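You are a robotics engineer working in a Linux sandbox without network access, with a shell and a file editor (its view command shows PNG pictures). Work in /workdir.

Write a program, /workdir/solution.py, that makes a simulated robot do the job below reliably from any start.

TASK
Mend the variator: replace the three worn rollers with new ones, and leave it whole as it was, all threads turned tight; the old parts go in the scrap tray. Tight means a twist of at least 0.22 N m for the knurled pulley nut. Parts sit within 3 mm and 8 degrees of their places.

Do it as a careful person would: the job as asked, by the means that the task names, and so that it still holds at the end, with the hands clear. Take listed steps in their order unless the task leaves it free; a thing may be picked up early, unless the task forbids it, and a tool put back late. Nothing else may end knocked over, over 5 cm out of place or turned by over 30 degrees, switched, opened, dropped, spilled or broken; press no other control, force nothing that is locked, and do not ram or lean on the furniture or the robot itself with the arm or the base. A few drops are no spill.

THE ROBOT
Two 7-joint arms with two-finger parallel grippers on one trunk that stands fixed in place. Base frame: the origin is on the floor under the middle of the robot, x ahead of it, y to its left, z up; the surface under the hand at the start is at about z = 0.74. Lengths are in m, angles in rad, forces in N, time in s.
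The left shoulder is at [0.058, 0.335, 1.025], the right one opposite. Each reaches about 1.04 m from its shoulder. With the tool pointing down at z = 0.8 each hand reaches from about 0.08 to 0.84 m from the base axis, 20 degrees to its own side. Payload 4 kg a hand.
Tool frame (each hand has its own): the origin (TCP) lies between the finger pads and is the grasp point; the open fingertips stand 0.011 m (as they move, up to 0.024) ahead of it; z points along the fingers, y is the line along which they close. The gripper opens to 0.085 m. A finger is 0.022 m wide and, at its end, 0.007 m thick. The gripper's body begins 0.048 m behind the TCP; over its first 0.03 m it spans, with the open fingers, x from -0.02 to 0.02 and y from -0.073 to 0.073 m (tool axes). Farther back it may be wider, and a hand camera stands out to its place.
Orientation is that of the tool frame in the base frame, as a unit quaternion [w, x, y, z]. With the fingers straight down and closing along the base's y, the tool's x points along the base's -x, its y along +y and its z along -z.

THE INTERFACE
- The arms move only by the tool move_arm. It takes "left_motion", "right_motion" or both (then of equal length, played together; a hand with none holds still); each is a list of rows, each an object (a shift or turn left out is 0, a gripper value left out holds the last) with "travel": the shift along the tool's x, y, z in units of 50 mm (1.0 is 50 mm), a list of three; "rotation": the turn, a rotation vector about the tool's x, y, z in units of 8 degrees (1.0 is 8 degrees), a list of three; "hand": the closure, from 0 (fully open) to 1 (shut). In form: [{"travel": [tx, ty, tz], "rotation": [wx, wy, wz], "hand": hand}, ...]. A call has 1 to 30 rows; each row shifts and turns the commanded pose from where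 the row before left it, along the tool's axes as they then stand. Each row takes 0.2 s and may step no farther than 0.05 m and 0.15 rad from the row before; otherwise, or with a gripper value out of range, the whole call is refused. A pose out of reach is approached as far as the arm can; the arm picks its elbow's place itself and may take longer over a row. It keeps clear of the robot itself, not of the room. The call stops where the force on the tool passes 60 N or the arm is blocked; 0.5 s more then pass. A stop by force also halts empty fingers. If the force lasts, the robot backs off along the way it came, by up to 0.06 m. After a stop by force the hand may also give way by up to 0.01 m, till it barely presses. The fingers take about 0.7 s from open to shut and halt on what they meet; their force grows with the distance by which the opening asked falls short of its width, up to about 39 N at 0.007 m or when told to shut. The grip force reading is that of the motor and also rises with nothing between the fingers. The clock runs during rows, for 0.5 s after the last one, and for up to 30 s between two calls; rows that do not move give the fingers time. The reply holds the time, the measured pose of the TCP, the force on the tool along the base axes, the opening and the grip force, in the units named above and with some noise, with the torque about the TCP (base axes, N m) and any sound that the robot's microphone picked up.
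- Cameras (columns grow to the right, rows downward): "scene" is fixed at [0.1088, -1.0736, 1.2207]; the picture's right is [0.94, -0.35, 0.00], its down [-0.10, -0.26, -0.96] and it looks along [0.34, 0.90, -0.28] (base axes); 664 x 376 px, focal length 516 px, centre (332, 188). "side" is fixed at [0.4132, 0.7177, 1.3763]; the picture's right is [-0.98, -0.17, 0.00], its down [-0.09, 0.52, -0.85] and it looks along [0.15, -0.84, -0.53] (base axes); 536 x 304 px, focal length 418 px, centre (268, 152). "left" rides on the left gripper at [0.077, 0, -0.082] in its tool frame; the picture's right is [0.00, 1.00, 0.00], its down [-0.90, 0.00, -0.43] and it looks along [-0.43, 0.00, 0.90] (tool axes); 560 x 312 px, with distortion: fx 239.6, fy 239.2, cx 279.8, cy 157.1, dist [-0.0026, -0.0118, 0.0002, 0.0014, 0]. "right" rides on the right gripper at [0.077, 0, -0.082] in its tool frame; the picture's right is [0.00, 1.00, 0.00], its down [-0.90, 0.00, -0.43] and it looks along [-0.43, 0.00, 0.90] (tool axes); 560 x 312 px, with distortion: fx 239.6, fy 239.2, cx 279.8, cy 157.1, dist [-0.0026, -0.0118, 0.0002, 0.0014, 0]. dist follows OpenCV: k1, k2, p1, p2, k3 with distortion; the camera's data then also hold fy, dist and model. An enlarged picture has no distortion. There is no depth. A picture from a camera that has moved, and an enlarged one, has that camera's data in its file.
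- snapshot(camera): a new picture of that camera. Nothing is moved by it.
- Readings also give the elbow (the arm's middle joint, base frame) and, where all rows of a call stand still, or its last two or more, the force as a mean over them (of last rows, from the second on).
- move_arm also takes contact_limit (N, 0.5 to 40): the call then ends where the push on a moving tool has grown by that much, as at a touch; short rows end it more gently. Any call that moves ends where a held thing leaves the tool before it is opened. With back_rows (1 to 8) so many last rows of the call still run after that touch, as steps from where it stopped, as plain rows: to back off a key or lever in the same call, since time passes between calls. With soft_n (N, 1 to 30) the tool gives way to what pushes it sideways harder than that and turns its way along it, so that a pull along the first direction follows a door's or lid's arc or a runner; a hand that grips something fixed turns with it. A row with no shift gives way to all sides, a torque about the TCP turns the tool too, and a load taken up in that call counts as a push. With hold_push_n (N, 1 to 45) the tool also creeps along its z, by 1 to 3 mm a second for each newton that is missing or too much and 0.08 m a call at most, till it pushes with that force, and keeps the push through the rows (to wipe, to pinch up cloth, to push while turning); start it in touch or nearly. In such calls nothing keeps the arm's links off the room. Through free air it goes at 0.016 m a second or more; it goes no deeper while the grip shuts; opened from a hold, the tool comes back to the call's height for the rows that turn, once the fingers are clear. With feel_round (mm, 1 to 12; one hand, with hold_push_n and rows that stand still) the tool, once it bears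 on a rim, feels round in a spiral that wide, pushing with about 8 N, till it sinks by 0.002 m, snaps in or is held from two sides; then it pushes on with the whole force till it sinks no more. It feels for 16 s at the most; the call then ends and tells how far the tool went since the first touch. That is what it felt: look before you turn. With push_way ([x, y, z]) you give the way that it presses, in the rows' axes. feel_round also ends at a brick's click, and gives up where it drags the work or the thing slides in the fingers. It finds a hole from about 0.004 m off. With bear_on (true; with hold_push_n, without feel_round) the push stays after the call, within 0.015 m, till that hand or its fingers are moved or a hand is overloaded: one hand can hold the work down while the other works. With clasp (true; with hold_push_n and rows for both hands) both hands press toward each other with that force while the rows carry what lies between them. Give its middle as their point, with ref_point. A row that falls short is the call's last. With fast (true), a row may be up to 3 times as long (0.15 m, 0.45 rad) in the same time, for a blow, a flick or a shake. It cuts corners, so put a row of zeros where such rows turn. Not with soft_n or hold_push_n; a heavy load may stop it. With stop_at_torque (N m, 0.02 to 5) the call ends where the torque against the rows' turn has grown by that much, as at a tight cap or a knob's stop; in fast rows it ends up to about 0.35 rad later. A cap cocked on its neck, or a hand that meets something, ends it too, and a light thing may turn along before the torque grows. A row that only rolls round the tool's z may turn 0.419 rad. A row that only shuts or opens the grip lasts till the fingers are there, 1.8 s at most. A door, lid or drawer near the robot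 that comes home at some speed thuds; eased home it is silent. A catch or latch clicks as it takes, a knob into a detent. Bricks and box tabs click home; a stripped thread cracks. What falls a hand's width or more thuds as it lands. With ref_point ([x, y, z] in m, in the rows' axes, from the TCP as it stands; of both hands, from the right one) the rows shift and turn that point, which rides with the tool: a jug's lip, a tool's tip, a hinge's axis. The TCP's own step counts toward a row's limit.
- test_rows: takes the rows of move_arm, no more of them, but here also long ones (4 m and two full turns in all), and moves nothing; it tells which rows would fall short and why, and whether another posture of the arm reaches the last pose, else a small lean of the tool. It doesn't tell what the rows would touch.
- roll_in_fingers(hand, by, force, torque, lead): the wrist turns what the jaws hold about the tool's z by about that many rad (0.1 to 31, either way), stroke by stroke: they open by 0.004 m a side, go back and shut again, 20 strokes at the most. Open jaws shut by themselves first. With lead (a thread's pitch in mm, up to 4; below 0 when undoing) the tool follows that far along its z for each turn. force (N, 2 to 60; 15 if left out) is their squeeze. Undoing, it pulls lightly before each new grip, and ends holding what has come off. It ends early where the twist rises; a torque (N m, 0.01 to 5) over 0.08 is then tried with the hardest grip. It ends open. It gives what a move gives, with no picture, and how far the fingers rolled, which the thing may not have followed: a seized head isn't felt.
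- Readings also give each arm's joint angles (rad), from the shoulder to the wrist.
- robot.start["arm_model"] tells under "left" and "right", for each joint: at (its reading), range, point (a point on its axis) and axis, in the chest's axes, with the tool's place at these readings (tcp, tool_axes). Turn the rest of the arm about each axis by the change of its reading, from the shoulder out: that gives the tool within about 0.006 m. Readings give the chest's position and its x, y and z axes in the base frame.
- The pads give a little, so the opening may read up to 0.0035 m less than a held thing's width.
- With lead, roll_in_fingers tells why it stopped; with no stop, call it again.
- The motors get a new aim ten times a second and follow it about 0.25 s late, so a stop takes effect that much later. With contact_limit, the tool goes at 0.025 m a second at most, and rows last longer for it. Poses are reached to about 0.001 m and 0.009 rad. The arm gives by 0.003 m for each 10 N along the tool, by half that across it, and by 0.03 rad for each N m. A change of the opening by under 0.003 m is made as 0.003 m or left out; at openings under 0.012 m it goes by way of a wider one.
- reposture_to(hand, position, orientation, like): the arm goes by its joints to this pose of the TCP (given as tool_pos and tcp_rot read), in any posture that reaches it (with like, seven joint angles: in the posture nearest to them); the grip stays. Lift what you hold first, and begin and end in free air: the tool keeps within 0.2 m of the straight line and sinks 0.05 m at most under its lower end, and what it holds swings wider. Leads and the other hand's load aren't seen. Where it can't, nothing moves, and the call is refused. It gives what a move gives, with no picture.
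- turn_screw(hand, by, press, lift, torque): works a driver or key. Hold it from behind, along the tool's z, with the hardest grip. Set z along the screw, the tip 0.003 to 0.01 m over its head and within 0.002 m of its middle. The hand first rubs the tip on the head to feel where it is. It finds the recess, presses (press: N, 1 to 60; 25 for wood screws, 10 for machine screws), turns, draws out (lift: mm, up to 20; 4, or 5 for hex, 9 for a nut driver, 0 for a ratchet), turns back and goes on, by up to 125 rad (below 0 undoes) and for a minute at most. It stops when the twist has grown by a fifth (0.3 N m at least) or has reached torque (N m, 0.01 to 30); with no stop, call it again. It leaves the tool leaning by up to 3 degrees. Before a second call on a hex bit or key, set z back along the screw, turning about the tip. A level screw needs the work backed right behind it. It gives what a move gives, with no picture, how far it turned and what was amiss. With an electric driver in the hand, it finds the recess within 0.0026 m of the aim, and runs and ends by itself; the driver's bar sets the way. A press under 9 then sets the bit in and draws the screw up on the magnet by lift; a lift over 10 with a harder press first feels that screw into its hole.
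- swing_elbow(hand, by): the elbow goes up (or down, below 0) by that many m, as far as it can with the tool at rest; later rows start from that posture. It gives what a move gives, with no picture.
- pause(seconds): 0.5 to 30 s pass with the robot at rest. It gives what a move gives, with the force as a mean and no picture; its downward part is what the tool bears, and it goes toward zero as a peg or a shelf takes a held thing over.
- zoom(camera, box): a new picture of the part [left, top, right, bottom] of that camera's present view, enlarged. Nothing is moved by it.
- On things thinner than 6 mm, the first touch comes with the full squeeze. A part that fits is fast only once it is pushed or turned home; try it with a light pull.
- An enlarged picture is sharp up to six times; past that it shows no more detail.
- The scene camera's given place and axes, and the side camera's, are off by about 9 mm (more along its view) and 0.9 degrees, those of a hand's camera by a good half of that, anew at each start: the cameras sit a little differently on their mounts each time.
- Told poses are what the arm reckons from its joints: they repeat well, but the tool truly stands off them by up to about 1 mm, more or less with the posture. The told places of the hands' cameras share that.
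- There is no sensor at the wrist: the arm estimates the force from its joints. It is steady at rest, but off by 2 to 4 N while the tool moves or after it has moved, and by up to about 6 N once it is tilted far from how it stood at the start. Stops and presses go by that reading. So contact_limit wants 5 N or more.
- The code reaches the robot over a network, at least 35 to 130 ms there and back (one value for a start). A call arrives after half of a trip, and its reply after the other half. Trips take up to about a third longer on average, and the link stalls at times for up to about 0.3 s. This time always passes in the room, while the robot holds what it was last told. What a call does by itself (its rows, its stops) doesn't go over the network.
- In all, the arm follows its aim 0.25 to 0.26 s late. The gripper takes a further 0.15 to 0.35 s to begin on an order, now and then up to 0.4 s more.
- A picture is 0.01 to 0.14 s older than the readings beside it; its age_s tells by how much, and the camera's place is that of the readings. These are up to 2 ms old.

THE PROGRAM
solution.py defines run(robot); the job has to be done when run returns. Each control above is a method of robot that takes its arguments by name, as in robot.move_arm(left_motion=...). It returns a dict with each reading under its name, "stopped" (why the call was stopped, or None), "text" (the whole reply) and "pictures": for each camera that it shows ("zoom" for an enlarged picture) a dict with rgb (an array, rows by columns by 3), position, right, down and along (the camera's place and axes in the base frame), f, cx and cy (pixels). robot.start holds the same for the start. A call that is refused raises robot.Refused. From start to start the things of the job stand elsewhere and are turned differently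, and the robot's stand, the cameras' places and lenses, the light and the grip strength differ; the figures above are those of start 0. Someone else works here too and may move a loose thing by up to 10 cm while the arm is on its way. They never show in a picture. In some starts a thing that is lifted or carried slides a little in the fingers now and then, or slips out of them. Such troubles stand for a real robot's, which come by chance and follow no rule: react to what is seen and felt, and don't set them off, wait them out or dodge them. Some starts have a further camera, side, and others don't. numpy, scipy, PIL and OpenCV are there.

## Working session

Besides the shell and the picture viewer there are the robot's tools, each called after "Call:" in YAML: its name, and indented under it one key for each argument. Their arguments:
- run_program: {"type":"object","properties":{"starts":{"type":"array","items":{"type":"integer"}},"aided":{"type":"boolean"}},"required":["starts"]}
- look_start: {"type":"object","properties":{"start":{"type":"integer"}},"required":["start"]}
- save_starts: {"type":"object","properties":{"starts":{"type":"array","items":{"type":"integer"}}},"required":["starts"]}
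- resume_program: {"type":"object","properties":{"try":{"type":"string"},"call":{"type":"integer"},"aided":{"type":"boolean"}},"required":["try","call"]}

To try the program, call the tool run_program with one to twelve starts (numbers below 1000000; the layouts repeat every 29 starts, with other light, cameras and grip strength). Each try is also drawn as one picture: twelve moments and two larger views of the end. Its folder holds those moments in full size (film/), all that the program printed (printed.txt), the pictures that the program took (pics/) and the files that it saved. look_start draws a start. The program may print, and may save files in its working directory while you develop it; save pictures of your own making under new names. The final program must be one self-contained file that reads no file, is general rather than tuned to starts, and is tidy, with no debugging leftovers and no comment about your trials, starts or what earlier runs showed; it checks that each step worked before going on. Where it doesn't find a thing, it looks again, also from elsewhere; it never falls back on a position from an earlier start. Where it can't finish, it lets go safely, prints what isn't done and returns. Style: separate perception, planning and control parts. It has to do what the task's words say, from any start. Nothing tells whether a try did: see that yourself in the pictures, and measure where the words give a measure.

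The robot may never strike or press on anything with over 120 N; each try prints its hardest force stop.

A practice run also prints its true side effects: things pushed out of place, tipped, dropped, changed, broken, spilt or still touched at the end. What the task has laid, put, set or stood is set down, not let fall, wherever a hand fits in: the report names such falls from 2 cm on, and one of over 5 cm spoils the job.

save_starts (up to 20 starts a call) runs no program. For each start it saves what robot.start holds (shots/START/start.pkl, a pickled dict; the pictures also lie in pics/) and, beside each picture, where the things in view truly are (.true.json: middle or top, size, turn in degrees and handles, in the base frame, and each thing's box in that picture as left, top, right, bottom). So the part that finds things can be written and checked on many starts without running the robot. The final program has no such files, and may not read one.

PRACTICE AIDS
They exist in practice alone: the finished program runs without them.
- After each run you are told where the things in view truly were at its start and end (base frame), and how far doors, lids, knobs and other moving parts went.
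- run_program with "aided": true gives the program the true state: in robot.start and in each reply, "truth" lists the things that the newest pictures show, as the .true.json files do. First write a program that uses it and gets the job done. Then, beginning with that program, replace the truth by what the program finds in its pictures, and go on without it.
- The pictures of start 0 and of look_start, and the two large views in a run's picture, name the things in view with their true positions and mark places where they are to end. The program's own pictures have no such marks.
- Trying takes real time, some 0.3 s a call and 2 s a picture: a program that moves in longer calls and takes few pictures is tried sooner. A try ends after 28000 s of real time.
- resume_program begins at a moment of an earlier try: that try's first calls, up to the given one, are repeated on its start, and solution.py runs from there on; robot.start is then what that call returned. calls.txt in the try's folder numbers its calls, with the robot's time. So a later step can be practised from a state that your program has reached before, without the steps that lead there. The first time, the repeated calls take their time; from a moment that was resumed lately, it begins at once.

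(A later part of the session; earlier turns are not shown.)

```bash
cd /workdir && cat src/a_geom.py src/b_percep.py | head -c 29000
```

```text
"""Mend the variator: take off nut and ramp plate, swap the worn rollers for new ones, close it up tight.

The file has five parts: geometry, perception, planning, control and the job itself.
Lengths are in metres, angles in radians, forces in newtons.
"""
from dataclasses import dataclass
from functools import lru_cache
from itertools import product

import cv2
import numpy as np
from scipy import ndimage
from scipy.spatial.transform import Rotation

# ======================================================================================
# Geometry: the shapes of the parts and of the hand
# ======================================================================================

BENCH_Z = 0.74

# The variator. Its frame lies in the middle of its foot, with x toward a guide post.
FOOT_HALF, FOOT_TOP = 0.070, 0.010
BOLT_AT, BOLT_R, BOLT_TOP = 0.060, 0.0052, 0.014
RIM_R, RIM_INNER_R, RIM_BOTTOM, RIM_TOP = 0.062, 0.058, 0.044, 0.060
WALL_INNER, WALL_OUTER, WALL_TOP = 0.0097, 0.0127, 0.059
BOSS_R, BOSS_TOP = 0.013, 0.074
SHAFT_R, STUD_R, STUD_TOP = 0.008, 0.005, 0.1035
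POST_AT, POST_TOP = 0.055, 0.083
POST_ANGLES = np.radians([0, 120, 240])
SLOT_ANGLES = np.radians([30, 90, 150, 210, 270, 330])
SLOT_AT, SLOT_Z = 0.038, 0.0614

# The ramp plate and the nut. Their frames lie in the middle of their undersides.
PLATE_R, PLATE_TOP = 0.0575, 0.003
SLIDE_FROM, SLIDE_TO, SLIDE_HALF, SLIDE_TOP = 0.045, 0.058, 0.0073, 0.006
HUB_R, BORE_R, HUB_TOP = 0.0157, 0.0085, 0.017
NUT_R, NUT_HOLE_R, NUT_TOP = 0.0168, 0.0062, 0.014
NUT_SEAT = BOSS_TOP + HUB_TOP
THREAD_PITCH, THREAD_LENGTH = 0.00125, 0.007

# A roller's frame lies in its middle, with z along its axis.
ROLLER_R, ROLLER_HALF = 0.0115, 0.009
TRAY_HALF, TRAY_TOP, TRAY_FLOOR = np.array([0.065, 0.045]), 0.028, 0.004
CRADLE_TOP = 0.010
LEAFLET_SLOPE = np.radians(57)

FULL_OPENING = 0.085
UP = np.array([0.0, 0.0, 1.0])
FINGERS_DOWN = np.diag([-1.0, 1.0, -1.0])


class Trouble(Exception):
    """A step did not work."""


def rotation(vector):
    return cv2.Rodrigues(np.array(vector, float))[0]


def rotation_vector(matrix):
    return Rotation.from_matrix(matrix).as_rotvec()


def unit(vector):
    return vector / np.linalg.norm(vector, axis=-1, keepdims=True)


def heading(angle):
    return np.array([np.cos(angle), np.sin(angle), 0.0])


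def bearing(vector):
    return np.arctan2(vector[1], vector[0])


def wrapped(angle, period=2 * np.pi):
    return (angle + period / 2) % period - period / 2


def apart(a, b):
    """Horizontal distance."""
    return np.linalg.norm((np.asarray(a)[..., :2] - np.asarray(b)[..., :2]), axis=-1)


def attitude(yaw):
    """The tool pointing down, turned by yaw."""
    return rotation(yaw * UP) @ FINGERS_DOWN


def tilt_and_yaw(matrix):
    """Splits a tool attitude into the shortest tilt from straight down and a yaw."""
    axis = np.cross(-UP, matrix[:, 2])
    size = np.linalg.norm(axis)
    tilt = axis * (np.arctan2(size, -matrix[2, 2]) / size) if size > 1e-9 else axis
    return tilt, bearing(-(rotation(-tilt) @ matrix)[:, 0])


class Pose:
    """A place p and an attitude R."""

    def __init__(self, p=(0, 0, 0), R=None):
        self.p = np.array(p, float)
        self.R = np.eye(3) if R is None else R

    @classmethod
    def upright(cls, p, yaw=0.0):
        return cls(p, rotation(yaw * UP))

    @property
    def yaw(self):
        return bearing(self.R[:, 0])

    @property
    def tilt(self):
        """The angle of z from the vertical, either way up."""
        return np.arccos(min(1.0, abs(self.R[2, 2])))

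    def __call__(self, points):
        return np.asarray(points, float) @ self.R.T + self.p

    def __matmul__(self, other):
        return Pose(self(other.p), self.R @ other.R)

    def local(self, points):
        return (np.asarray(points, float) - self.p) @ self.R

    def inverse(self):
        return Pose(-self.p @ self.R, self.R.T)

    def shifted(self, shift):
        return Pose(self.p + shift, self.R)

    def nudged(self, step, axes=np.eye(3)):
        """Shifted by step[:3] and turned by step[3:], both taken along the given axes."""
        return Pose(self.p + axes @ step[:3], rotation(axes @ step[3:]) @ self.R)


@dataclass
class Solid:
    """A box, or with is_round a cylinder about its z."""
    pose: Pose
    half: np.ndarray
    is_round: bool = False

    @classmethod
    def box(cls, low, high):
        low, high = np.array(low, float), np.array(high, float)
        return cls(Pose((low + high) / 2), abs(high - low) / 2)

    @classmethod
    def drum(cls, radius, bottom, top):
        return cls(Pose((bottom + top) / 2 * UP), np.array([radius, radius, (top - bottom) / 2]), True)

    def at(self, frame):
        return Solid(frame @ self.pose, self.half, self.is_round)

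    def gap(self, points):
        """Distance from the surface, below zero inside."""
        q = abs(self.pose.local(points))
        if self.is_round:
            q = np.stack([np.hypot(q[:, 0], q[:, 1]), q[:, 2]], 1) - self.half[1:]
        else:
            q = q - self.half

    def corners(self, margin=0.0):
        if self.is_round:
            shape = [heading(a) + z * UP for z in (-1, 1) for a in np.arange(32) * np.pi / 16]
        else:
            shape = list(product((-1, 1), repeat=3))
        return self.pose(np.array(shape) * (self.half + margin))

    def skin(self, spacing):
        """Points spread over the surface."""
        if self.is_round:
            return self.corners()
        sides = [np.linspace(-1, 1, int(2 * h / spacing) + 2) for h in self.half]
        grid = np.array(list(product(*sides)))
        return self.pose(grid[abs(grid).max(1) > 0.999] * self.half)


def placed(solids, frame):
    return [solid.at(frame) for solid in solids]


ROLLER_SOLID = Solid.drum(ROLLER_R, -ROLLER_HALF, ROLLER_HALF)
TRAY_SOLID = Solid.box([*-TRAY_HALF, 0], [*TRAY_HALF, TRAY_TOP])
TRAY_WALLS = [Solid.box([*(s * (TRAY_HALF - 0.004) * w - TRAY_HALF * (1 - w)), 0],
                        [*(s * TRAY_HALF * w + TRAY_HALF * (1 - w)), TRAY_TOP])
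              for s in (-1, 1) for w in np.eye(2)]
PART_SOLIDS = {
    "new roller": [ROLLER_SOLID],
    "worn roller": [ROLLER_SOLID],
    "nut": [Solid.drum(NUT_R, 0, NUT_TOP)],
    "plate": [Solid.drum(PLATE_R + 0.001, 0, SLIDE_TOP), Solid.drum(HUB_R, 0, HUB_TOP)],
}
SIZE = {"new roller": 0.015, "worn roller": 0.015, "nut": NUT_R, "plate": PLATE_R}
VARIATOR_SOLIDS = [
    Solid.box([-FOOT_HALF, -FOOT_HALF, 0], [FOOT_HALF, FOOT_HALF, FOOT_TOP]),
    Solid.drum(0.02, 0, RIM_BOTTOM),
    Solid.drum(RIM_R, RIM_BOTTOM, RIM_TOP),
    Solid.drum(SLOT_AT + ROLLER_R, RIM_TOP, BOSS_TOP),
    Solid.drum(SHAFT_R, BOSS_TOP, STUD_TOP),
    *[Solid.drum(0.006, 0, BOLT_TOP).at(Pose([x * BOLT_AT, y * BOLT_AT, 0])) for x, y in product((-1, 1), repeat=2)],
    *[Solid.box([POST_AT - 0.005, -0.0035, RIM_TOP], [POST_AT + 0.006, 0.0035, POST_TOP]).at(Pose.upright([0, 0, 0], a))
      for a in POST_ANGLES],
]


def fingertip(opening):
    """How far the fingertips stand ahead of the TCP: the fingers swing on links."""
    return np.sqrt(0.057 ** 2 - (opening / 2 - 0.0055) ** 2) - 0.0326


def finger_solids(opening):
    """Pads, their backs, knuckles, links and palm, in the tool frame."""
    tip, y = fingertip(opening), opening / 2
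    solids = [Solid.box([-0.02, -0.043, -0.08], [0.02, 0.043, -0.048])]
    for s in (-1, 1):
        solids += [Solid.box([-0.011, s * y, tip - 0.038], [0.011, s * (y + 0.0075), tip]),
                   Solid.box([-0.0075, s * (y + 0.0075), tip - 0.04], [0.0075, s * (y + 0.0135), tip - 0.005]),
                   Solid.box([-0.015, s * y, tip - 0.058], [0.015, s * (y + 0.031), tip - 0.038]),
                   Solid.box([-0.02, s * min(y, 0.02), -0.056], [0.02, s * (y + 0.018), tip - 0.058]),
                   Solid.box([-0.014, s * 0.02, -0.056], [0.014, s * min(y + 0.041, 0.075), tip - 0.058]),
                   Solid.box([-0.014, s * 0.02, -0.098], [0.014, s * max(0.068, y + 0.031), -0.056])]
    return solids


@lru_cache(maxsize=None)
def hand_points(opening):
    """Points on the whole hand, with its camera and wrist, in the tool frame."""
    rest = [Solid.box([-0.06, -0.018, -0.127], [-0.037, 0.018, -0.087]),
            Solid.box([0.069, -0.014, -0.124], [0.104, 0.014, -0.089]),
            Solid.box([0.04, -0.045, -0.175], [0.078, 0.045, -0.145]),
            Solid.drum(0.038, -0.11, -0.08), Solid.drum(0.046, -0.2, -0.145)]
    return np.vstack([s.skin(0.007 if s.pose.p[2] > -0.03 else 0.012) for s in finger_solids(opening) + rest])


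@dataclass(eq=False)
class Part:
    """A loose part: a key of PART_SOLIDS and where it is."""
    kind: str
    pose: Pose

    @property
    def solids(self):
        return placed(PART_SOLIDS[self.kind], self.pose)

    @property
    def points(self):
        return np.vstack([solid.corners() for solid in self.solids])


# ======================================================================================
# Perception: pictures, colours, and fits of the known shapes to them
# ======================================================================================

class Eye:
    """A hand camera: its told mount, the error of that mount, and the bench's colour in it."""

    def __init__(self, picture, tool):
        self.mount = tool.inverse() @ camera_pose(picture)
        self.error = Pose()
        self.calibrated = False
        self.bench_z = BENCH_Z
        self.size = np.array(picture["rgb"].shape[1::-1], float)
        self.f, self.centre = picture["f"], np.array([picture["cx"], picture["cy"]])
        self.bench_colour = commonest_colour(picture["rgb"])

    def box_round(self, tool, point, radius):
        """The part of the present view that shows a ball round the point."""
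        q = (tool @ self.mount @ self.error).local(point)
        slant = np.linalg.norm(q) / q[2]
        half = self.size / 2 * np.clip(2 * self.f * radius * slant / q[2] / self.size[1], 0.2, 1)
        middle = np.clip(self.centre + self.f * q[:2] / q[2], half, self.size - half)
        return [float(v) for v in (*(middle - half), *(middle + half))]


def camera_pose(picture):
    u, _, vt = np.linalg.svd(np.stack([picture["right"], picture["down"], picture["along"]], 1))
    return Pose(picture["position"], u @ vt)


def commonest_colour(rgb):
    """The colour of the bench, which fills most of a hand camera's picture."""
    pixels = cv2.blur(rgb.astype(np.float32), (5, 5))[::4, ::4].reshape(-1, 3) + 4
    pixels = pixels[pixels[:, 1] > 45]
    hue = np.log(pixels[:, ::2] / pixels[:, 1:2])
    counts, u, v = np.histogram2d(*hue.T, bins=np.arange(-1, 1, 0.02))
    i, j = np.unravel_index(np.argmax(ndimage.gaussian_filter(counts, 1)), counts.shape)
    return np.median(pixels[np.linalg.norm(hue - [u[i] + 0.01, v[j] + 0.01], axis=1) < 0.05], 0)


class View:
    """One undistorted picture of a hand camera. Colours are taken relative to the bench's."""

    def __init__(self, picture, eye, opening):
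        self.eye, self.told = eye, camera_pose(picture)
        self.tool = self.told @ eye.mount.inverse()
        self.f, self.centre = picture["f"], np.array([picture["cx"], picture["cy"]]) - 0.5
        self.image = (cv2.GaussianBlur(picture["rgb"].astype(np.float32), (0, 0), 0.9) + 4) / eye.bench_colour
        self.shape = self.image.shape[:2]
        log = np.log(self.image)
        self.red, self.blue, self.light = log[..., 0] - log[..., 1], log[..., 2] - log[..., 1], log[..., 1]
        self.hand = self.cover(placed(finger_solids(opening), self.tool), 0.001 if eye.calibrated else 0.007)

    @property
    def camera(self):
        return self.told @ self.eye.error

    def project(self, points, camera=None):
        q = (camera or self.camera).local(points)
        return q[..., :2] / np.maximum(q[..., 2:], 0.005) * self.f + self.centre

    def on_level(self, pixel, z):
        """Where the ray through a pixel meets the level z, or None if it does not go down."""
        camera = self.camera
        ray = camera.R @ [*((pixel - self.centre) / self.f), 1]
        return camera.p + ray * (z - camera.p[2]) / ray[2] if ray[2] < -0.1 else None

    def pixel_size(self, point):
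        return self.camera.local(point)[2] / self.f

    def cover(self, solids, margin=0.0):
        """The pixels that the solids take up."""
        mask = np.zeros(self.shape, np.uint8)
        for solid in solids:
            pixels = np.clip(self.project(solid.corners(margin)), -9999, 9999)
            cv2.fillConvexPoly(mask, cv2.convexHull(pixels.round().astype(np.int32)), 1)
        return mask > 0

    def read(self, image, points):
        """The image's values at the points; zero outside the picture."""
        x, y = np.moveaxis(self.project(points).round().astype(int), -1, 0)
        inside = (x >= 0) & (x < self.shape[1]) & (y >= 0) & (y < self.shape[0])
        return image[y * inside, x * inside] * inside

    def colour(self, name):
        """The pixels that have the colour of the named stuff."""
        red, blue, light = self.red, self.blue, self.light
        grey = (abs(red + 0.12) < 0.13) & (abs(blue - 0.14) < 0.16) & (blue - red > 0.11)
        return ~self.hand & {
            "bench": lambda: (np.hypot(red, blue) < 0.075) & (light > -0.9),
            "foot": lambda: (abs(red + 0.45) < 0.17) & (abs(blue - 0.35) < 0.15),
            "tray": lambda: (red > 0.45) & (blue < 0.3),
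            "cradle": lambda: (abs(red - 0.1) < 0.1) & (abs(blue + 0.24) < 0.13),
            "paper": lambda: grey & (light > 0.1),
            "plate": lambda: grey,
            "nut": lambda: (abs(red - 0.05) < 0.2) & (abs(blue + 0.45) < 0.28),
            "sound roller": lambda: blue < -0.65,
            "new roller": lambda: (blue > 0.5) & (red < -0.25),
            "worn roller": lambda: grey & (light < -0.55),
        }[name]()


def blobs(mask, least=6):
    """The connected pieces of a mask, each as an array of pixels (x, y)."""
    labels, _ = ndimage.label(mask, np.ones((3, 3)))
    pieces = []
    for number, (rows, columns) in enumerate(ndimage.find_objects(labels), 1):
        y, x = np.nonzero(labels[rows, columns] == number)
        if len(x) >= least:
            pieces.append(np.stack([x + columns.start, y + rows.start], 1))
    return pieces


def solve(misfit, spread, softness, rounds=6, start=None):
    """Robust least squares for a small step; spread is each unknown's prior range (0 fixes it)."""
    spread = np.array(spread, float)
    step, free = np.zeros(len(spread)) if start is None else start * (spread > 0), np.flatnonzero(spread)
    for _ in range(rounds):
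        errors = misfit(step)
        slopes = np.stack([(misfit(step + 1e-5 * np.eye(len(step))[i]) - errors) / 1e-5 for i in free], 1)
        weighted = slopes.T / (softness ** 2 + errors ** 2)
        prior = spread[free] ** -2.0
        step[free] -= np.linalg.solve(weighted @ slopes + np.diag(prior), weighted @ errors + prior * step[free])
    return step


# ---- Outlines: parts known by their edges ---------------------------------------------

class Outline:
    """Sample points on a part's level edges, and the discs on its axis that can hide them.

    A row of edges holds a point, its outward direction and its side: 1 if it shows only on the side
    away from the camera, -1 only on the near side, 0 on both.
    """

    def __init__(self, edges, discs):
        self.edges, self.discs = np.vstack(edges), np.array(discs, float).reshape(-1, 2)

    def on(self, other, height):
        """This outline standing on another one at the given height."""
        return Outline([other.edges, self.edges + np.eye(7)[2] * height],
                       np.vstack([other.discs, self.discs + [0, height]]))

    def seen(self, view, pose):
        """The points in sight, in the part's frame, with their pixels and the edges' normals there."""
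        points, outward, side = self.edges[:, :3], self.edges[:, 3:6], self.edges[:, 6]
        rays = pose.local(view.camera.p) - points
        keep = side * (unit(rays) * outward).sum(1) < 0.03
        for radius, z in self.discs:
            crossing = points + rays * ((z - points[:, 2]) / rays[:, 2])[:, None]
            keep &= (points[:, 2] > z - 1e-4) | (np.hypot(crossing[:, 0], crossing[:, 1]) > radius + 0.0008)
        keep &= view.read(~view.hand, pose(points))
        points, along = points[keep], np.cross(UP, outward[keep])
        pixels = view.project(pose(points))
        tangents = unit(view.project(pose(points + 1e-4 * along)) - pixels)
        return points, pixels, tangents[:, ::-1] * [1, -1]


def circle(radius, z, count, side=0, centre=(0, 0), start=0.0):
    angles = start + np.arange(count) * 2 * np.pi / count
    return np.array([[*(radius * heading(a) + [*centre, z]), *heading(a), side] for a in angles])


def straight(start, end, z, count, yaw, side=0):
    """An edge from start to end, with the outside on its right, turned by yaw about the axis."""
    frame, start, end = Pose.upright(z * UP, yaw), np.array([*start, 0]), np.array([*end, 0])
    outward = frame.R @ np.cross(unit(end - start), UP)
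    return np.array([[*frame(start + (end - start) * (i + 0.5) / count), *outward, side] for i in range(count)])


def plate_outline():
    rim = np.vstack([circle(PLATE_R, PLATE_TOP, 72, 1), circle(PLATE_R, 0, 72, -1)])
    between_slides = abs(wrapped(np.arctan2(rim[:, 1], rim[:, 0]), 2 * np.pi / 3)) > 0.17
    corners = [(SLIDE_TO, SLIDE_HALF), (SLIDE_FROM, SLIDE_HALF), (SLIDE_FROM, -SLIDE_HALF), (SLIDE_TO, -SLIDE_HALF)]
    slides = [straight(a, b, z, 5, yaw, side) for yaw in POST_ANGLES for a, b in zip(corners, corners[1:])
              for z, side in ((SLIDE_TOP, 1), (PLATE_TOP, -1))]
    return Outline([rim[between_slides], circle(HUB_R, HUB_TOP, 24), circle(BORE_R, HUB_TOP, 24), *slides],
                   [(PLATE_R, 0), (PLATE_R, PLATE_TOP), (HUB_R, HUB_TOP)])


def dish_outline():
    foot = [straight((FOOT_HALF, -0.065), (FOOT_HALF, 0.065), z, 16, k * np.pi / 2, side)
            for k in range(4) for z, side in ((FOOT_TOP, 1), (0, -1))]
    bolts = [circle(BOLT_R, BOLT_TOP, 6, 0, (x * BOLT_AT, y * BOLT_AT), np.pi / 6)
             for x, y in product((-1, 1), repeat=2)]
    return Outline([*foot, *bolts, circle(RIM_R, RIM_TOP, 60)], [(RIM_R, RIM_TOP), (RIM_R, RIM_BOTTOM)])


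def inside_outline():
    walls = [straight((0.026, s * WALL_OUTER), (0.054, s * WALL_OUTER), WALL_TOP, 4, yaw)
             for yaw in SLOT_ANGLES for s in (-1, 1)]
    return Outline([circle(RIM_INNER_R, RIM_TOP, 60), circle(BOSS_R, BOSS_TOP, 20), circle(STUD_R, STUD_TOP, 20),
                    *walls], [(SHAFT_R, NUT_SEAT), (STUD_R, STUD_TOP)])


PLATE_OUTLINE = plate_outline()
NUT_OUTLINE = Outline([circle(NUT_R, NUT_TOP, 48), circle(NUT_HOLE_R, NUT_TOP, 32)], [(NUT_R, 0), (NUT_R, NUT_TOP)])
OPEN_OUTLINE = inside_outline().on(dish_outline(), 0)
COVERED_OUTLINE = PLATE_OUTLINE.on(dish_outline(), BOSS_TOP)
WHOLE_OUTLINE = NUT_OUTLINE.on(COVERED_OUTLINE, NUT_SEAT)


def match_outline(view, outline, guess, reach, yaws=(0.0,), depths=(0.0,)):
    """Slides the outline over the picture; gives the pose that lies best on its edges, and a score."""
    coarse = max(1.0, reach / view.pixel_size(guess.p) / 24)
    image = cv2.resize(np.sqrt(view.image), None, fx=1 / coarse, fy=1 / coarse, interpolation=cv2.INTER_AREA)
    dx, dy = cv2.Sobel(image, -1, 1, 0) / 8, cv2.Sobel(image, -1, 0, 1) / 8
    bins, span = 12, int(np.ceil(reach / view.pixel_size(guess.p) / coarse))
    across = np.array([np.linalg.norm(dx * np.cos(a) + dy * np.sin(a), axis=2) for a in np.arange(bins) * np.pi / bins])
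    strength = np.maximum(across - 1.5 * np.roll(across, bins // 2, 0), 0)
    strength = ndimage.gaussian_filter(strength / (strength + 0.03), (0, 0.7, 0.7))
    windows = np.lib.stride_tricks.sliding_window_view(
        np.pad(strength, ((0, 0), (span, span + 1), (span, span + 1))), (2 * span + 1,) * 2, (1, 2))
    camera, best = view.camera, (0.0, guess)
    for yaw, depth in product(yaws, depths):
        pose = Pose(guess.p + depth * unit(guess.p - camera.p), guess.R @ rotation(yaw * UP))
        _, pixels, normals = outline.seen(view, pose)
        if len(pixels) < 20:
            continue
        x, y = ((pixels + 0.5) / coarse).astype(int).T
        kind = np.round(np.arctan2(normals[:, 1], normals[:, 0]) / np.pi * bins).astype(int) % bins
        scores = windows[kind, y, x].mean(0)
        row, column = np.unravel_index(np.argmax(scores), scores.shape)
        if scores[row, column] > best[0]:
            shift = camera.R @ [column - span, row - span, 0] * coarse * view.pixel_size(pose.p)
            best = scores[row, column], pose.shifted(shift)
    return best[1], best[0]


def find_edges(view, outline, pose, span):
    """For the outline's points in sight: the points, the nearest strong edge, its normal, and if there is one."""
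    points, pixels, normals = outline.seen(view, pose)
    steps = np.arange(-span - 0.5, span + 0.6, 0.5)
    lines = pixels[:, None] + normals[:, None] * steps[:, None]
    lines = np.stack([lines + k * normals[:, None, ::-1] * [1, -1] for k in (-1.2, 0, 1.2)])
    profiles = np.stack([ndimage.map_coordinates(view.image[..., c], [lines[..., 1], lines[..., 0]], order=1,
                                                 mode="nearest").mean(0) for c in range(3)], -1)
    slope = np.linalg.norm(profiles[:, 2:] - profiles[:, :-2], axis=-1)
    peaks = (slope[:, 1:-1] >= slope[:, :-2]) & (slope[:, 1:-1] > slope[:, 2:])
    merit = peaks * np.sqrt(slope[:, 1:-1]) * np.exp(-(steps[2:-2] / span) ** 2)
    rows, i = np.arange(len(points)), np.argmax(merit, 1)
    before, top, after = slope[rows, i], slope[rows, i + 1], slope[rows, i + 2]
    offset = steps[i + 2] + 0.25 * np.clip((after - before) / np.maximum(2 * top - before - after, 1e-6), -2, 2)
    return points, pixels + normals * offset[:, None], normals, peaks[rows, i] & (top > 0.025)


def edge_misfit(view, edges, pose, camera=None):
    points, found, normals, good = edges
    return ((view.project(pose(points), camera) - found) * normals).sum(1)[good]


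def agreement(views, outline, pose):
    """The share of the outline's points in sight that lie on an edge."""
    hits = total = 0
    for view in views:
        edges = find_edges(view, outline, pose, 3)
        hits += (abs(edge_misfit(view, edges, pose)) < max(1.0, 0.0004 / view.pixel_size(pose.p))).sum()
        total += len(edges[0])
    return hits / max(total, 30)


def fit_outline(views, outline, guess, spread, start=None, axes=np.eye(3)):
    """Refines a pose on the pictures' edges. spread says how far it may be from the guess."""
    pose = start or guess
    for span in (6, 4, 3, 2.5):
        edges = [find_edges(view, outline, pose, span) for view in views]
        base = np.r_[(pose.p - guess.p) @ axes, rotation_vector(pose.R @ guess.R.T) @ axes]
        step = solve(lambda s: np.concatenate([edge_misfit(v, e, guess.nudged(s, axes)) for v, e in zip(views, edges)]),
                     spread, span / 3, start=base)
        pose = guess.nudged(step, axes)
    return pose


def calibrate(views, outline, sightings):
    """Finds the camera's true mount and the variator's pose from pictures of it from several sides.

    sightings are the variator's poses as each picture alone shows it. Gives the pose and its agreement.
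    """
    eye = views[0].eye
    edges = [find_edges(view, outline, pose, 3) for view, pose in zip(views, sightings)]
    guess = Pose.upright([*np.mean([pose.p[:2] for pose in sightings], 0), BENCH_Z], sightings[0].yaw)
    spread = [0.05, 0.05, 0.0006, 0, 0, 0.1] + [0.008] * 3 + [0.012] * 3

    def misfit(step):
        pose, error = guess.nudged(step[:6]), Pose().nudged(step[6:])
        return np.concatenate([edge_misfit(v, e, pose, v.told @ error) for v, e in zip(views, edges)])

    step = None
    for softness in (20, 4, 2, 1.5, 1.5):
        step = solve(misfit, spread, softness, start=step)
        pose, eye.error = guess.nudged(step[:6]), Pose().nudged(step[6:])
        if softness < 4:
            edges = [find_edges(view, outline, pose, 3) for view in views]
    return pose, min(agreement([view], outline, pose) for view in views)


def spot_variator(view):
    """The likeliest place of the variator in a wide view, and its score. Its foot borders on bench, not on paper."""
    best, bench, paper = (None, 0.0), view.colour("bench"), view.colour("paper")
    for blob in blobs(ndimage.binary_dilation(view.colour("foot"), iterations=6), 400):
        middle, (x, y) = view.on_level(blob.mean(0), BENCH_Z + FOOT_TOP), blob.T
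        if middle is None or not 0.2 < np.hypot(*middle[:2]) < 1.0 or bench[y, x].sum() < 2 * paper[y, x].sum() + 30:
            continue
        guess = Pose([*middle[:2], BENCH_Z])
        pose, score = match_outline(view, WHOLE_OUTLINE, guess, 0.07, np.radians(np.arange(0, 90, 6)), (-0.01, 0.01))
        if score > best[1]:
            best = Pose.upright(view.on_level(view.project(pose.p), BENCH_Z), pose.yaw), score
    return best


def sight_variator(view, outline, guess):
    """The variator's pose as one near picture shows it, even if the camera's mount is off."""
    yaws = [quarter * np.pi / 2 + turn for quarter in range(4) for turn in (-0.08, -0.04, 0, 0.04, 0.08)]
    pose, _ = match_outline(view, outline, guess, 0.04, yaws, np.linspace(-0.024, 0.024, 7))
    pose = fit_outline([view], outline, pose, [0.01, 0.01, 0.01, 0.02, 0.02, 0.03])
    return max((Pose(pose.p, pose.R @ rotation(quarter * np.pi / 2 * UP)) for quarter in range(4)),
               key=lambda turned: agreement([view], outline, turned))


def nut_on_stud(view, seat):
    """The nut's pose on the stud, which leaves only its height open; None if it is not there."""
    poses = [fit_outline([view], NUT_OUTLINE, seat.shifted(rise * UP), [0.0001, 0.0001, 0.003, 0, 0, 0])
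             for rise in np.arange(0, 0.018, 0.002)]
    pose = max(poses, key=lambda p: agreement([view], NUT_OUTLINE, p))
    return Pose([*seat.p[:2], pose.p[2]], seat.R) if agreement([view], NUT_OUTLINE, pose) > 0.4 else None


# ---- Silhouettes: rollers and the tray, known by their colour --------------------------

DIRECTIONS = np.array([heading(a)[:2] for a in np.arange(32) * np.pi / 16])


def silhouette(view, kind, point, size):
    """The pixels of that colour round the point, or None."""
    mask, scale = view.colour(kind), view.pixel_size(point)
    near = [blob for blob in blobs(ndimage.binary_opening(mask), 0.03 * (size / scale) ** 2)
            if np.linalg.norm(blob - view.project(point), axis=1).min() < 0.5 * size / scale]
    return max(near, key=len) if near else None


def fit_silhouette(sightings, corners, guess, spread, axes=np.eye(3), directions=DIRECTIONS):
    """Fits a convex shape to its silhouettes, given as (view, pixels). Gives the pose and the misfit in metres."""
    extents = [(pixels @ directions.T).max(0) + 0.5 for _, pixels in sightings]

    def misfit(step):
        pose = guess.nudged(step[:6], axes)
        return np.concatenate([((view.project(pose(corners)) @ directions.T).max(0) - extent) * view.pixel_size(guess.p)
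                               + step[6] for (view, _), extent in zip(sightings, extents)])

    step = solve(misfit, [*spread, 0.0004], 0.003, 4)
    step = solve(misfit, [*spread, 0.0004], 0.0006, 4, start=step)
    return guess.nudged(step[:6], axes), np.sqrt(np.mean(misfit(step) ** 2))


def lying(point, yaw):
    """The pose of a roller whose axis lies level, along yaw."""
    return Pose(point, rotation(yaw * UP) @ rotation([0, np.pi / 2, 0]))


def fit_roller(sightings, point, z_spread):
    """A roller's pose, lying any way or standing, and the misfit. point is its rough place if it lies."""
    corners = ROLLER_SOLID.corners()
    starts = [(lying(point, yaw), 1.0) for yaw in np.arange(4) * np.pi / 4]
    starts.append((Pose(point - (ROLLER_R - ROLLER_HALF) * UP), 0.0))
    return min((fit_silhouette(sightings, corners, pose, [0.05, 0.05, z_spread, 0, 0, turn]) for pose, turn in starts),
               key=lambda fit: fit[1])


def fit_tray(view, bench_z):
    """The tray's pose if the picture shows all of it, else None."""
    for blob in blobs(ndimage.binary_closing(view.colour("tray"), iterations=2), 300):
        middle = view.on_level(blob.mean(0), bench_z + TRAY_TOP / 2)
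        if middle is None or not 0.004 < len(blob) * view.pixel_size(middle) ** 2 < 0.02:
            continue
        pose, misfit = min((fit_silhouette([(view, blob)], TRAY_SOLID.corners(-0.001),
                                           Pose.upright([*middle[:2], bench_z], yaw), [0.05, 0.05, 0, 0, 0, 1])
                            for yaw in np.arange(4) * np.pi / 4), key=lambda fit: fit[1])
        if misfit < 0.003:
            return pose
    return None


def slot_contents(views, variator):
    """What each channel of the open variator holds: a kind of 
```

```bash
cd /workdir && sed -n '/^def slot_contents/,$p' src/b_percep.py; cat src/c_plan.py
```

```text
def slot_contents(views, variator):
    """What each channel of the open variator holds: a kind of roller, or None."""
    contents = []
    for angle in SLOT_ANGLES:
        back = [[SLOT_AT + ROLLER_R * np.sin(a), y, SLOT_Z + ROLLER_R * np.cos(a)]
                for a in np.linspace(-0.7, 0.7, 7) for y in np.linspace(-0.005, 0.005, 5)]
        points = (variator @ Pose.upright([0, 0, 0], angle))(back)
        seen = sum(view.read(~view.hand, points).sum() for view in views)
        share = {kind: sum(view.read(view.colour(kind), points).sum() for view in views) / max(seen, 1)
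                 for kind in ("sound roller", "new roller", "worn roller")}
        kind = max(share, key=share.get)
        contents.append(kind if share[kind] > 0.4 else None)
    return contents


# ---- Any part: on the bench and in the fingers -----------------------------------------

FLAT_OUTLINES = {"nut": NUT_OUTLINE, "plate": PLATE_OUTLINE}


def locate(part, views, bench_z):
    """The pose of a loose part near its last place, or None."""
    if part.kind in FLAT_OUTLINES:
        outline = FLAT_OUTLINES[part.kind]
        yaws = np.radians(np.arange(-60, 60, 3)) if part.kind == "plate" else [0.0]
        pose, _ = match_outline(views[0], outline, Pose.upright(part.pose.p, part.pose.yaw), 0.015, yaws)
        pose = Pose.upright(views[0].on_level(views[0].project(pose.p), part.pose.p[2]), pose.yaw)
        pose = fit_outline(views, outline, pose, [0.003, 0.003, 0.002, 0, 0, 0.05 * (part.kind == "plate")])
        return pose if agreement(views, outline, pose) > 0.5 else None
    sightings = [(view, silhouette(view, part.kind, part.pose.p, 2 * ROLLER_R)) for view in views]
    if any(pixels is None for _, pixels in sightings):
        return None
    point = np.array([*part.pose.p[:2], bench_z + ROLLER_R])
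    (free, least), (on_bench, misfit) = fit_roller(sightings, point, 0.01), fit_roller(sightings, point, 0)
    return None if least > 0.0012 else on_bench if misfit < least + 0.0002 else free


def locate_again(part, view):
    """The pose of a part that should not have moved, or None if it has."""
    spread = [0.002, 0.002, 0, 0, 0, 0 if part.kind == "nut" or "roller" in part.kind and part.pose.tilt < 0.5 else 0.03]
    if part.kind in FLAT_OUTLINES:
        pose = fit_outline([view], FLAT_OUTLINES[part.kind], part.pose, spread)
        return pose if agreement([view], FLAT_OUTLINES[part.kind], pose) > 0.5 else None
    pixels = silhouette(view, part.kind, part.pose.p, 2 * ROLLER_R)
    if pixels is None:
        return None
    pose, misfit = fit_silhouette([(view, pixels)], ROLLER_SOLID.corners(), part.pose, spread)
    return pose if misfit < 0.0012 and apart(pose.p, part.pose.p) < 0.003 else None


def turn_between(part, pose):
    return rotation_vector(pose.R @ part.pose.R.T)[2]


def locate_held(held, view):
    """The pose of a held part in the tool frame, or None. It can slide and swing only between the pads."""
    guess = view.tool @ held.pose
    if held.kind in FLAT_OUTLINES:
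        outline = FLAT_OUTLINES[held.kind]
        spread = [0.002, 0.0005, 0.002, 0.003, 0.03, 0.02 * (held.kind == "plate")]
        pose = fit_outline([view], outline, guess, spread, axes=view.tool.R)
        return view.tool.inverse() @ pose if agreement([view], outline, pose) > 0.4 else None
    pixels = silhouette(view, held.kind, guess.p, 2 * ROLLER_R)
    if pixels is None:
        return None
    pose, _ = fit_silhouette([(view, pixels)], ROLLER_SOLID.corners(), guess, [0.002, 0, 0.002, 0, 0, 0], view.tool.R,
                             np.array([[0.0, 1.0], [0.0, -1.0]]))
    return view.tool.inverse() @ pose


# ---- The scene: what the pictures so far have shown ------------------------------------

class Scene:
    """Where things are on the bench. Every wide view brings it up to date."""

    CELL = 0.004

    def __init__(self):
        self.bench_z = BENCH_Z
        self.variator = None
        self.fitted = ["plate", "nut"]
        self.tray = None
        self.leaflet = None
        self.parts = []
        x, y = np.meshgrid(np.arange(0.1, 1.1, self.CELL), np.arange(-0.8, 0.8, self.CELL), indexing="ij")
        self.cells = np.stack([x, y, np.full_like(x, BENCH_Z)], -1)
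        self.bare = np.zeros(x.shape, bool)
        self.seen = np.zeros(x.shape, bool)
        self.cradles = np.zeros(x.shape, bool)
        self.to_cradles = self.distance_map(self.cradles)

    def seat(self, kind):
        """Where the plate or the nut belongs."""
        return self.variator.shifted((BOSS_TOP if kind == "plate" else NUT_SEAT) * UP)

    def slot(self, index):
        """Where a roller belongs."""
        angle = self.variator.yaw + SLOT_ANGLES[index]
        return lying(self.variator.p + SLOT_AT * heading(angle) + SLOT_Z * UP, angle + np.pi / 2)

    def outline(self):
        return [OPEN_OUTLINE, COVERED_OUTLINE, WHOLE_OUTLINE][len(self.fitted)]

    def loose(self, kind):
        return [part for part in self.parts if part.kind == kind]

    def in_tray(self, point):
        return self.tray is not None and bool((abs(self.tray.local(point)[:2]) < TRAY_HALF).all())

    def variator_solids(self):
        if self.variator is None:
            return []
        return placed(VARIATOR_SOLIDS, self.variator) + [
            solid for kind in self.fitted for solid in Part(kind, self.seat(kind)).solids]

    def solids(self, but=None):
        return (self.variator_solids() + (placed(TRAY_WALLS, self.tray) if self.tray else [])
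                + ([self.leaflet] if self.leaflet else [])
                + [solid for part in self.parts if part is not but for solid in part.solids])

    def distance_map(self, mask):
        """A function that gives the horizontal distance of points from the cells of the mask."""
        distance = ndimage.distance_transform_edt(~mask) * self.CELL if mask.any() else np.ones(mask.shape)

        def at(points):
            index = (np.atleast_2d(points)[:, :2] - self.cells[0, 0, :2]) / self.CELL
            return ndimage.map_coordinates(distance, index.T, order=1, mode="nearest")
        return at

    def unseen(self, point):
        """Whether some of the open bench round the point has not been in view."""
        cells = self.cells[~self.seen & (apart(self.cells, point) < 0.055)]
        for solid in self.variator_solids()[:1] + ([self.leaflet] if self.leaflet else []):
            cells = cells[solid.gap(cells) > 0.012]
        return len(cells) * self.CELL ** 2 > 0.0006

    def note(self, view):
        self.note_leaflet(view)
        self.tray = fit_tray(view, self.bench_z) or self.tray
        tall = self.variator_solids() + ([self.leaflet] if self.leaflet else [])
        open_view = ~view.hand & ~view.cover(tall, 0.002)
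        self.note_bench(view, open_view)
        for kind in ("new roller", "worn roller"):
            self.note_rollers(view, open_view, kind)

    def note_bench(self, view, open_view):
        sight = self.cells - view.camera.p
        seen = view.read(open_view, self.cells) & (apart(sight, [0, 0]) < -1.3 * sight[..., 2])
        self.bare[seen] = view.read(ndimage.binary_closing(view.colour("bench"), border_value=1), self.cells[seen])
        self.cradles[seen] = view.read(view.colour("cradle"), self.cells[seen] + 0.005 * UP)
        self.cradles = ndimage.binary_opening(self.cradles, np.ones((3, 3)))
        self.to_cradles = self.distance_map(self.cradles)
        self.seen |= seen

    def note_leaflet(self, view):
        """Finds the lower edge of the leaflet beyond the variator and takes it for a slanting wall."""
        if self.leaflet is not None:
            return
        paper, bench = view.colour("paper"), view.colour("bench")
        ahead, along = np.meshgrid(np.arange(0.09, 0.4, 0.002), np.arange(-0.35, 0.35, 0.005), indexing="ij")
        strips, best = np.stack([ahead, along, 0 * ahead], -1), 0.15
        for yaw in np.radians(np.arange(-30, 30.1, 1.5)):
            frame = Pose.upright(self.variator.p, yaw)
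            length = (view.read(bench, frame(strips))[:-4] & view.read(paper, frame(strips))[4:]).sum(1) * 0.005
            length = ndimage.uniform_filter1d(length, 3)
            if length.max() > best:
                best = length.max()
                edge = Pose(frame([ahead[np.argmax(length) + 2, 0], 0, 0]),
                            frame.R @ rotation([0, np.pi / 2 - LEAFLET_SLOPE, 0]))
                self.leaflet = Solid.box([0, -0.5, 0], [0.3, 0.5, 0.33]).at(edge)

    def note_rollers(self, view, open_view, kind):
        """Moves, adds and drops rollers of a kind, as far as the view shows their places."""
        plates = view.cover([solid for part in self.loose("plate") for solid in part.solids], 0.004)
        mask = view.colour(kind) & (open_view & ~plates if kind == "worn roller" else True)
        found = []
        for blob in blobs(ndimage.binary_opening(mask), 12):
            point = view.on_level(blob.mean(0), self.bench_z + ROLLER_R)
            if point is not None and self.may_be_roller(view, blob, point):
                found.append(point)
        for part in self.loose(kind):
            distances = [apart(point, part.pose.p) for point in found]
            if distances and min(distances) < 0.016:
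                point = found.pop(int(np.argmin(distances)))
                if min(distances) > 0.006 and view.read(open_view, part.points).all():
                    part.pose = Pose(point, part.pose.R)
            elif view.read(open_view, part.points).all():
                self.parts.remove(part)
        self.parts += [Part(kind, Pose(point)) for point in found]

    def may_be_roller(self, view, blob, point):
        scale = view.pixel_size(point)
        in_dish = apart(view.on_level(blob.mean(0), self.bench_z + SLOT_Z), self.variator.p) < RIM_R
        printed = self.leaflet is not None and self.leaflet.pose.local(point)[0] > -0.005
        return (1.2e-4 < len(blob) * scale ** 2 < 1.3e-3 and np.ptp(blob, axis=0).max() * scale < 0.06
                and scale < 0.003 and not in_dish and not printed)


# ======================================================================================
# Planning: poses within reach and clear of everything, and the ways between them
# ======================================================================================

MOST_STRETCH = 0.726        # from the shoulder to the wrist
TWIST_MARGIN = 0.8          # kept from the ends of the last joint
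ROW_TURN = 0.13
HOVER = 0.045               # how far the tool stands back from a grasp to look at it
SIGHT = np.array([-np.sin(0.26), 0, np.cos(0.26)])      # from a hand's camera past its fingers, in tool axes
TILTS = np.radians([0, 8, 16, 24, 32, 42])
ENDS_HOLD = np.array([0.0, 1.0, 0.0])                   # the axis of a roller held by its ends, in tool axes
PLAYS = (0.012, 0.007)                                  # how much wider than a roller the fingers may come in
TIP_ABOVE = {"nut": 0.003, "plate": 0.005}              # the fingertips over the underside of a gripped part
WIDTH = {"nut": 2 * NUT_R, "plate": 2 * HUB_R}


@dataclass
class Grasp:
    """Where the tool closes, how wide it comes in, and the width that it closes on."""
    tool: Pose
    opening: float
    width: float

    @property
    def hover(self):
        return self.tool.shifted(-HOVER * self.tool.R[:, 2])


def flat_grasp(part, yaw):
    """Takes the nut, or the plate by its hub, from above."""
    width = WIDTH[part.kind]
    grip = Pose((TIP_ABOVE[part.kind] + fingertip(width)) * UP, attitude(yaw - part.pose.yaw))
    return Grasp(part.pose @ grip, width + 0.013, width)


def round_axis(axis, hold, spins):
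    """Tool attitudes that put hold (in tool axes) along axis. A spin of zero gives the most upright one."""
    def frame(first, second):
        second = unit(second - first * (first @ second))
        return np.stack([first, second, np.cross(first, second)], 1)

    upright = frame(axis, np.array([1e-6, 0, -1])) @ frame(hold, UP).T
    return [rotation(axis * spin) @ upright for spin in spins]


def roller_grasp(centre, matrix, width, play, offset=0.0, past=0.001):
    """Takes a roller that lies offset along the tool's x, with the fingertips that far past its middle."""
    return Grasp(Pose(centre - matrix @ [offset, 0, fingertip(width) - past], matrix), width + play, width)


def stations(tool):
    """A pose as six numbers that can be blended: place, tilt and yaw."""
    tilt, yaw = tilt_and_yaw(tool.R)
    return np.array([*tool.p, *tilt[:2], yaw])


def blend(start, end, step):
    """The poses of the rows from one station to another."""
    change = end - start
    count = max(np.linalg.norm(change[:3]) / step, (np.linalg.norm(change[3:5]) + abs(change[5])) / ROW_TURN)
    return [Pose(s[:3], rotation([*s[3:5], 0]) @ attitude(s[5]))
            for s in np.linspace(start, end, int(count) + 2)[1:]]


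def line(start, goal, step):
    """The poses of the rows straight to a goal, turning the short way."""
    start, end = stations(start), stations(goal)
    end[5] = start[5] + wrapped(end[5] - start[5])
    return blend(start, end, step)


class Reach:
    """What one arm can reach with its elbow up."""

    def __init__(self, model, chest):
        self.shoulder, elbow, wrist, tcp = chest([*(model["point"][i] for i in (1, 3, 5)), model["tcp"]])
        self.upper, self.fore, self.hand = np.linalg.norm([elbow - self.shoulder, wrist - elbow, tcp - wrist], axis=1)

    def azimuth(self, point):
        return bearing(point - self.shoulder)

    def to_wrist(self, tool):
        return tool([0, 0, -self.hand]) - self.shoulder

    def limbs(self, tool):
        """The directions of the upper arm and the forearm."""
        wrist = self.to_wrist(tool)
        length, way = np.linalg.norm(wrist), unit(wrist)
        along = (self.upper ** 2 - self.fore ** 2 + length ** 2) / (2 * length)
        elbow = along * way + np.sqrt(max(self.upper ** 2 - along ** 2, 1e-6)) * unit(UP - way * way[2])
        return unit(elbow), unit(wrist - elbow)

    def twist(self, tool):
        """The roll of the last joint, from 0 to 2 pi between its ends."""
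        return bearing(-self.limbs(tool)[1] @ tool.R) % (2 * np.pi)

    def allows(self, tool):
        if not 0.3 < np.linalg.norm(self.to_wrist(tool)) < MOST_STRETCH:
            return False
        upper, fore = self.limbs(tool)
        bend = np.cross(fore, tool.R[:, 2])
        return (fore @ tool.R[:, 2] > -0.35 and bend @ unit(np.cross(upper, fore)) > 0.2
                and abs(self.twist(tool) - np.pi) < np.pi - TWIST_MARGIN)

    def tilted(self, tool, angle):
        """The tool turned about its TCP to point away from the shoulder."""
        return Pose(tool.p, rotation(angle * heading(self.azimuth(tool.p) - np.pi / 2)) @ tool.R)

    def raised(self, tool, height):
        """The tool lifted to the height, and tilted as far as it takes to stay in reach."""
        tool = Pose([*tool.p[:2], max(height, tool.p[2])], tool.R)
        for _ in range(30):
            if np.linalg.norm(self.to_wrist(tool)) < MOST_STRETCH + 0.002:
                break
            tool = self.tilted(tool, 0.02)
        return tool

    def facing(self, point, twist=np.pi):
        """The yaw that gives a hanging tool this twist at the point."""
        return self.azimuth(point) + twist


class Planner:
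    """Chooses poses and routes for one arm in the scene."""

    def __init__(self, scene, reach, eye):
        self.scene, self.reach, self.eye = scene, reach, eye

    def gap(self, points, but=None):
        """How near the points come to anything that stands on the bench."""
        scene = self.scene
        over_cradles = np.hypot(scene.to_cradles(points), np.maximum(points[:, 2] - scene.bench_z - CRADLE_TOP, 0))
        gaps = [0.05, over_cradles.min()]
        for solid in scene.solids(but):
            near = points[(abs(points - solid.pose.p) < np.linalg.norm(solid.half) + 0.05).all(1)]
            gaps.append(solid.gap(near).min(initial=1.0))
        return min(gaps)

    def room(self, poses, opening, held=None, but=None, over_bench=0.0):
        """How near the hand and its load come to anything; the bench counts as that much higher."""
        shape = hand_points(round(opening, 3))
        shape = np.vstack([shape, held.points]) if held else shape
        points = np.vstack([pose(shape) for pose in poses])
        return min(self.gap(points, but), points[:, 2].min() - self.scene.bench_z - over_bench)

    def route(self, tool, twist, goal, opening, held, step):
        """The rows' poses up, across and down to the goal, as low as is safe."""
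        swing = self.reach.twist(goal) - twist + wrapped(self.reach.azimuth(goal.p) - self.reach.azimuth(tool.p))
        at_ends = min(0.006, self.room([tool, goal], opening, held) - 0.001)
        for height in self.scene.bench_z + np.arange(0.05, 0.33, 0.015):
            corners = [stations(p) for p in (tool, self.reach.raised(tool, height), self.reach.raised(goal, height), goal)]
            for before, corner, turn in zip(corners, corners[1:], (0, swing, 0)):
                corner[5] = before[5] + turn + wrapped(corner[5] - before[5] - turn)
            legs = list(zip(corners, corners[1:]))
            if (self.room(blend(*legs[1], 0.015), opening, held, over_bench=0.022) > 0.011
                    and self.room(blend(*legs[0], 0.015) + blend(*legs[2], 0.015), opening, held) > at_ends):
                rows = [blend(*leg, step) for leg in legs if abs(leg[1] - leg[0]).max() > 1e-4]
                return [pose for leg in rows for pose in leg + leg[-1:]]
        raise Trouble("there is no clear way for the hand")

    # ---- Where to look from

    def viewpoints(self, point, distance, twists, opening, held=None, tilts=TILTS, depth=0.035):
        """For each twist in turn, the least tilted pose from which the camera sees to that depth round the point."""
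        for twist in twists:
            for tilt in tilts:
                matrix = self.reach.tilted(Pose(point, attitude(self.reach.facing(point, twist))), tilt).R
                tool = Pose(point - matrix @ (self.eye.mount.p + distance * SIGHT), matrix)
                ray = point + np.outer(np.linspace(depth, distance, 20), -matrix @ SIGHT)
                if (self.reach.allows(tool) and self.room([tool], opening, held, over_bench=0.025) > 0.02
                        and self.gap(ray) > 0.012):
                    yield tool
                    break

    def viewpoint(self, point, distance, twist, opening, held=None):
        """The pose that sees the point with the twist nearest to the given one, or None."""
        twists = sorted(np.linspace(1, 2 * np.pi - 1, 11), key=lambda t: abs(t - twist))
        return next(self.viewpoints(point, distance, twists, opening, held), None)

    # ---- Where to grip

    def slot_grasp(self, slot):
        """Holds a roller in its channel, a little inward, where the fingers clear the posts."""
        outward = unit((slot.p - self.scene.variator.p) * [1, 1, 0])
        for lean in np.radians([0, 2, 4, 6, 8]):
            grasps = [roller_grasp(slot.p, matrix, 2 * ROLLER_HALF, 0.005, 0.002 * np.sign(matrix[:, 0] @ outward))
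                      for sign in (1, -1) for matrix in round_axis(sign * slot.R[:, 2], ENDS_HOLD, (lean, -lean))]
            grasps = [grasp for grasp in grasps if self.reach.allows(grasp.tool) and self.reach.allows(grasp.hover)]
            if grasps:
                return min(grasps, key=lambda grasp: abs(self.reach.twist(grasp.tool) - np.pi))
        raise Trouble("a channel is out of reach")

    def best_grasp(self, part, grasps, least_room):
        """The grasp that is upright and has room, if there is one."""
        best, lowest = None, np.inf
        for grasp in sorted(grasps, key=lambda grasp: grasp.tool.tilt):
            cost = grasp.tool.tilt
            if (cost < lowest and grasp.tool.R[2, 2] < -0.65
                    and self.reach.allows(grasp.tool) and self.reach.allows(grasp.hover)):
                room = self.room(line(grasp.hover, grasp.tool, 0.016), grasp.opening, but=part)
                cost += 60 * max(0.0, 0.008 - room) + 0.05 * abs(self.reach.twist(grasp.tool) - np.pi)
                if room > least_room and cost < lowest:
                    best, lowest = grasp, cost
        return best

    def ends_grasp(self, roller, offset=0.0):
        """Takes a lying roller by its ends, as it must be held to go into a channel."""
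        grasps = [roller_grasp(roller.pose.p, matrix, 2 * ROLLER_HALF, play, offset)
                  for sign, play in product((1, -1), PLAYS)
                  for matrix in round_axis(sign * roller.pose.R[:, 2], ENDS_HOLD, np.radians(np.arange(-35, 36, 5)))]
        return self.best_grasp(roller, grasps, 0.003)

    def side_grasp(self, roller):
        """Takes a roller across. One that stands is taken at a slant, so that it can be laid down."""
        standing = roller.pose.tilt < 0.5
        slants = np.radians([-45, 45] if standing else np.arange(-40, 41, 8))
        spins = np.radians(np.arange(0, 360, 15) if standing else np.arange(-16, 17, 8))
        grasps = [roller_grasp(roller.pose.p + 0.002 * standing * UP, matrix, 2 * ROLLER_R, play,
                               past=0.004 - 0.005 * abs(np.sin(slant)))
                  for sign, slant, play in product((1, -1), slants, PLAYS)
                  for matrix in round_axis(sign * roller.pose.R[:, 2], rotation([0, -slant, 0])[:, 0], spins)]
        return self.best_grasp(roller, grasps, 0.0015)

    # ---- Where to put down

    def resting(self, held, point, tool):
        """Tool poses that rest the held part on the point, the most upright and least turned first."""
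        present = (tool @ held.pose).yaw
        if held.kind in WIDTH:
            matrices = [rotation((present + turn) * UP) @ held.pose.R.T for turn in np.arange(12) * np.pi / 6]
        else:
            point = point + ROLLER_R * UP
            matrices = [matrix for yaw in np.arange(16) * np.pi / 8
                        for matrix in round_axis(heading(yaw), held.pose.R[:, 2], np.radians(np.arange(-28, 29, 7)))]
        poses = [Pose(point - matrix @ held.pose.p, matrix) for matrix in matrices]
        poses = [pose for pose in poses if self.reach.allows(pose) and self.reach.allows(pose.shifted(0.03 * UP))]
        return sorted(poses, key=lambda pose: pose.tilt + 0.04 * abs(self.reach.twist(pose) - self.reach.twist(tool))
                      + 0.06 * abs(self.reach.twist(pose) - np.pi))

    def free_spot(self, held, tool, opening, taker):
        """The tool pose that sets the held part down on bare bench, where the taker's arm can pick it up."""
        scene = self.scene
        radius = PLATE_R if held.kind == "plate" else NUT_R
        points = scene.cells[::4, ::4].reshape(-1, 3) * [1, 1, 0] + scene.bench_z * UP
        free = scene.distance_map(~scene.bare)(points) - radius
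        points, free = points[free > 0.012], free[free > 0.012]
        for solid in scene.solids():
            free = np.minimum(free, solid.gap(points + 0.01 * UP) - radius - 0.015)
        stretch = apart(points, taker.shoulder)
        cost = (apart(points, scene.variator.p) + 0.3 * apart(points, tool.p) + 6 * np.maximum(0.045 - free, 0)
                + 3 * np.maximum(abs(stretch - 0.56) - 0.08, 0))
        for index in np.argsort(cost)[:400]:
            if free[index] > 0 and abs(stretch[index] - 0.55) < 0.14:
                for pose in self.resting(held, points[index], tool)[:4]:
                    if self.room([pose], opening) > 0.002:
                        return pose
        raise Trouble(f"there is no free spot for the {held.kind}")

    def tray_spot(self, held, tool, opening):
        """The tool pose that lays the held roller in the tray, clear of its walls and of the others."""
        tray, best, lowest = self.scene.tray, None, np.inf
        for x, y in product(np.linspace(-0.042, 0.042, 7), np.linspace(-0.02, 0.02, 3)):
            point = tray([x, y, TRAY_FLOOR])
            for pose in self.resting(held, point, tool)[:8]:
                if pose.tilt < lowest:
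                    room = self.room(line(pose.shifted(0.03 * UP), pose, 0.016), opening, held)
                    cost = pose.tilt + 150 * max(0.0, 0.004 - room) + 0.5 * apart(point, tool.p)
                    if room > 0.001 and cost < lowest:
                        best, lowest = pose, cost
        if best is None:
            raise Trouble("the tray is out of reach")
        return best
```

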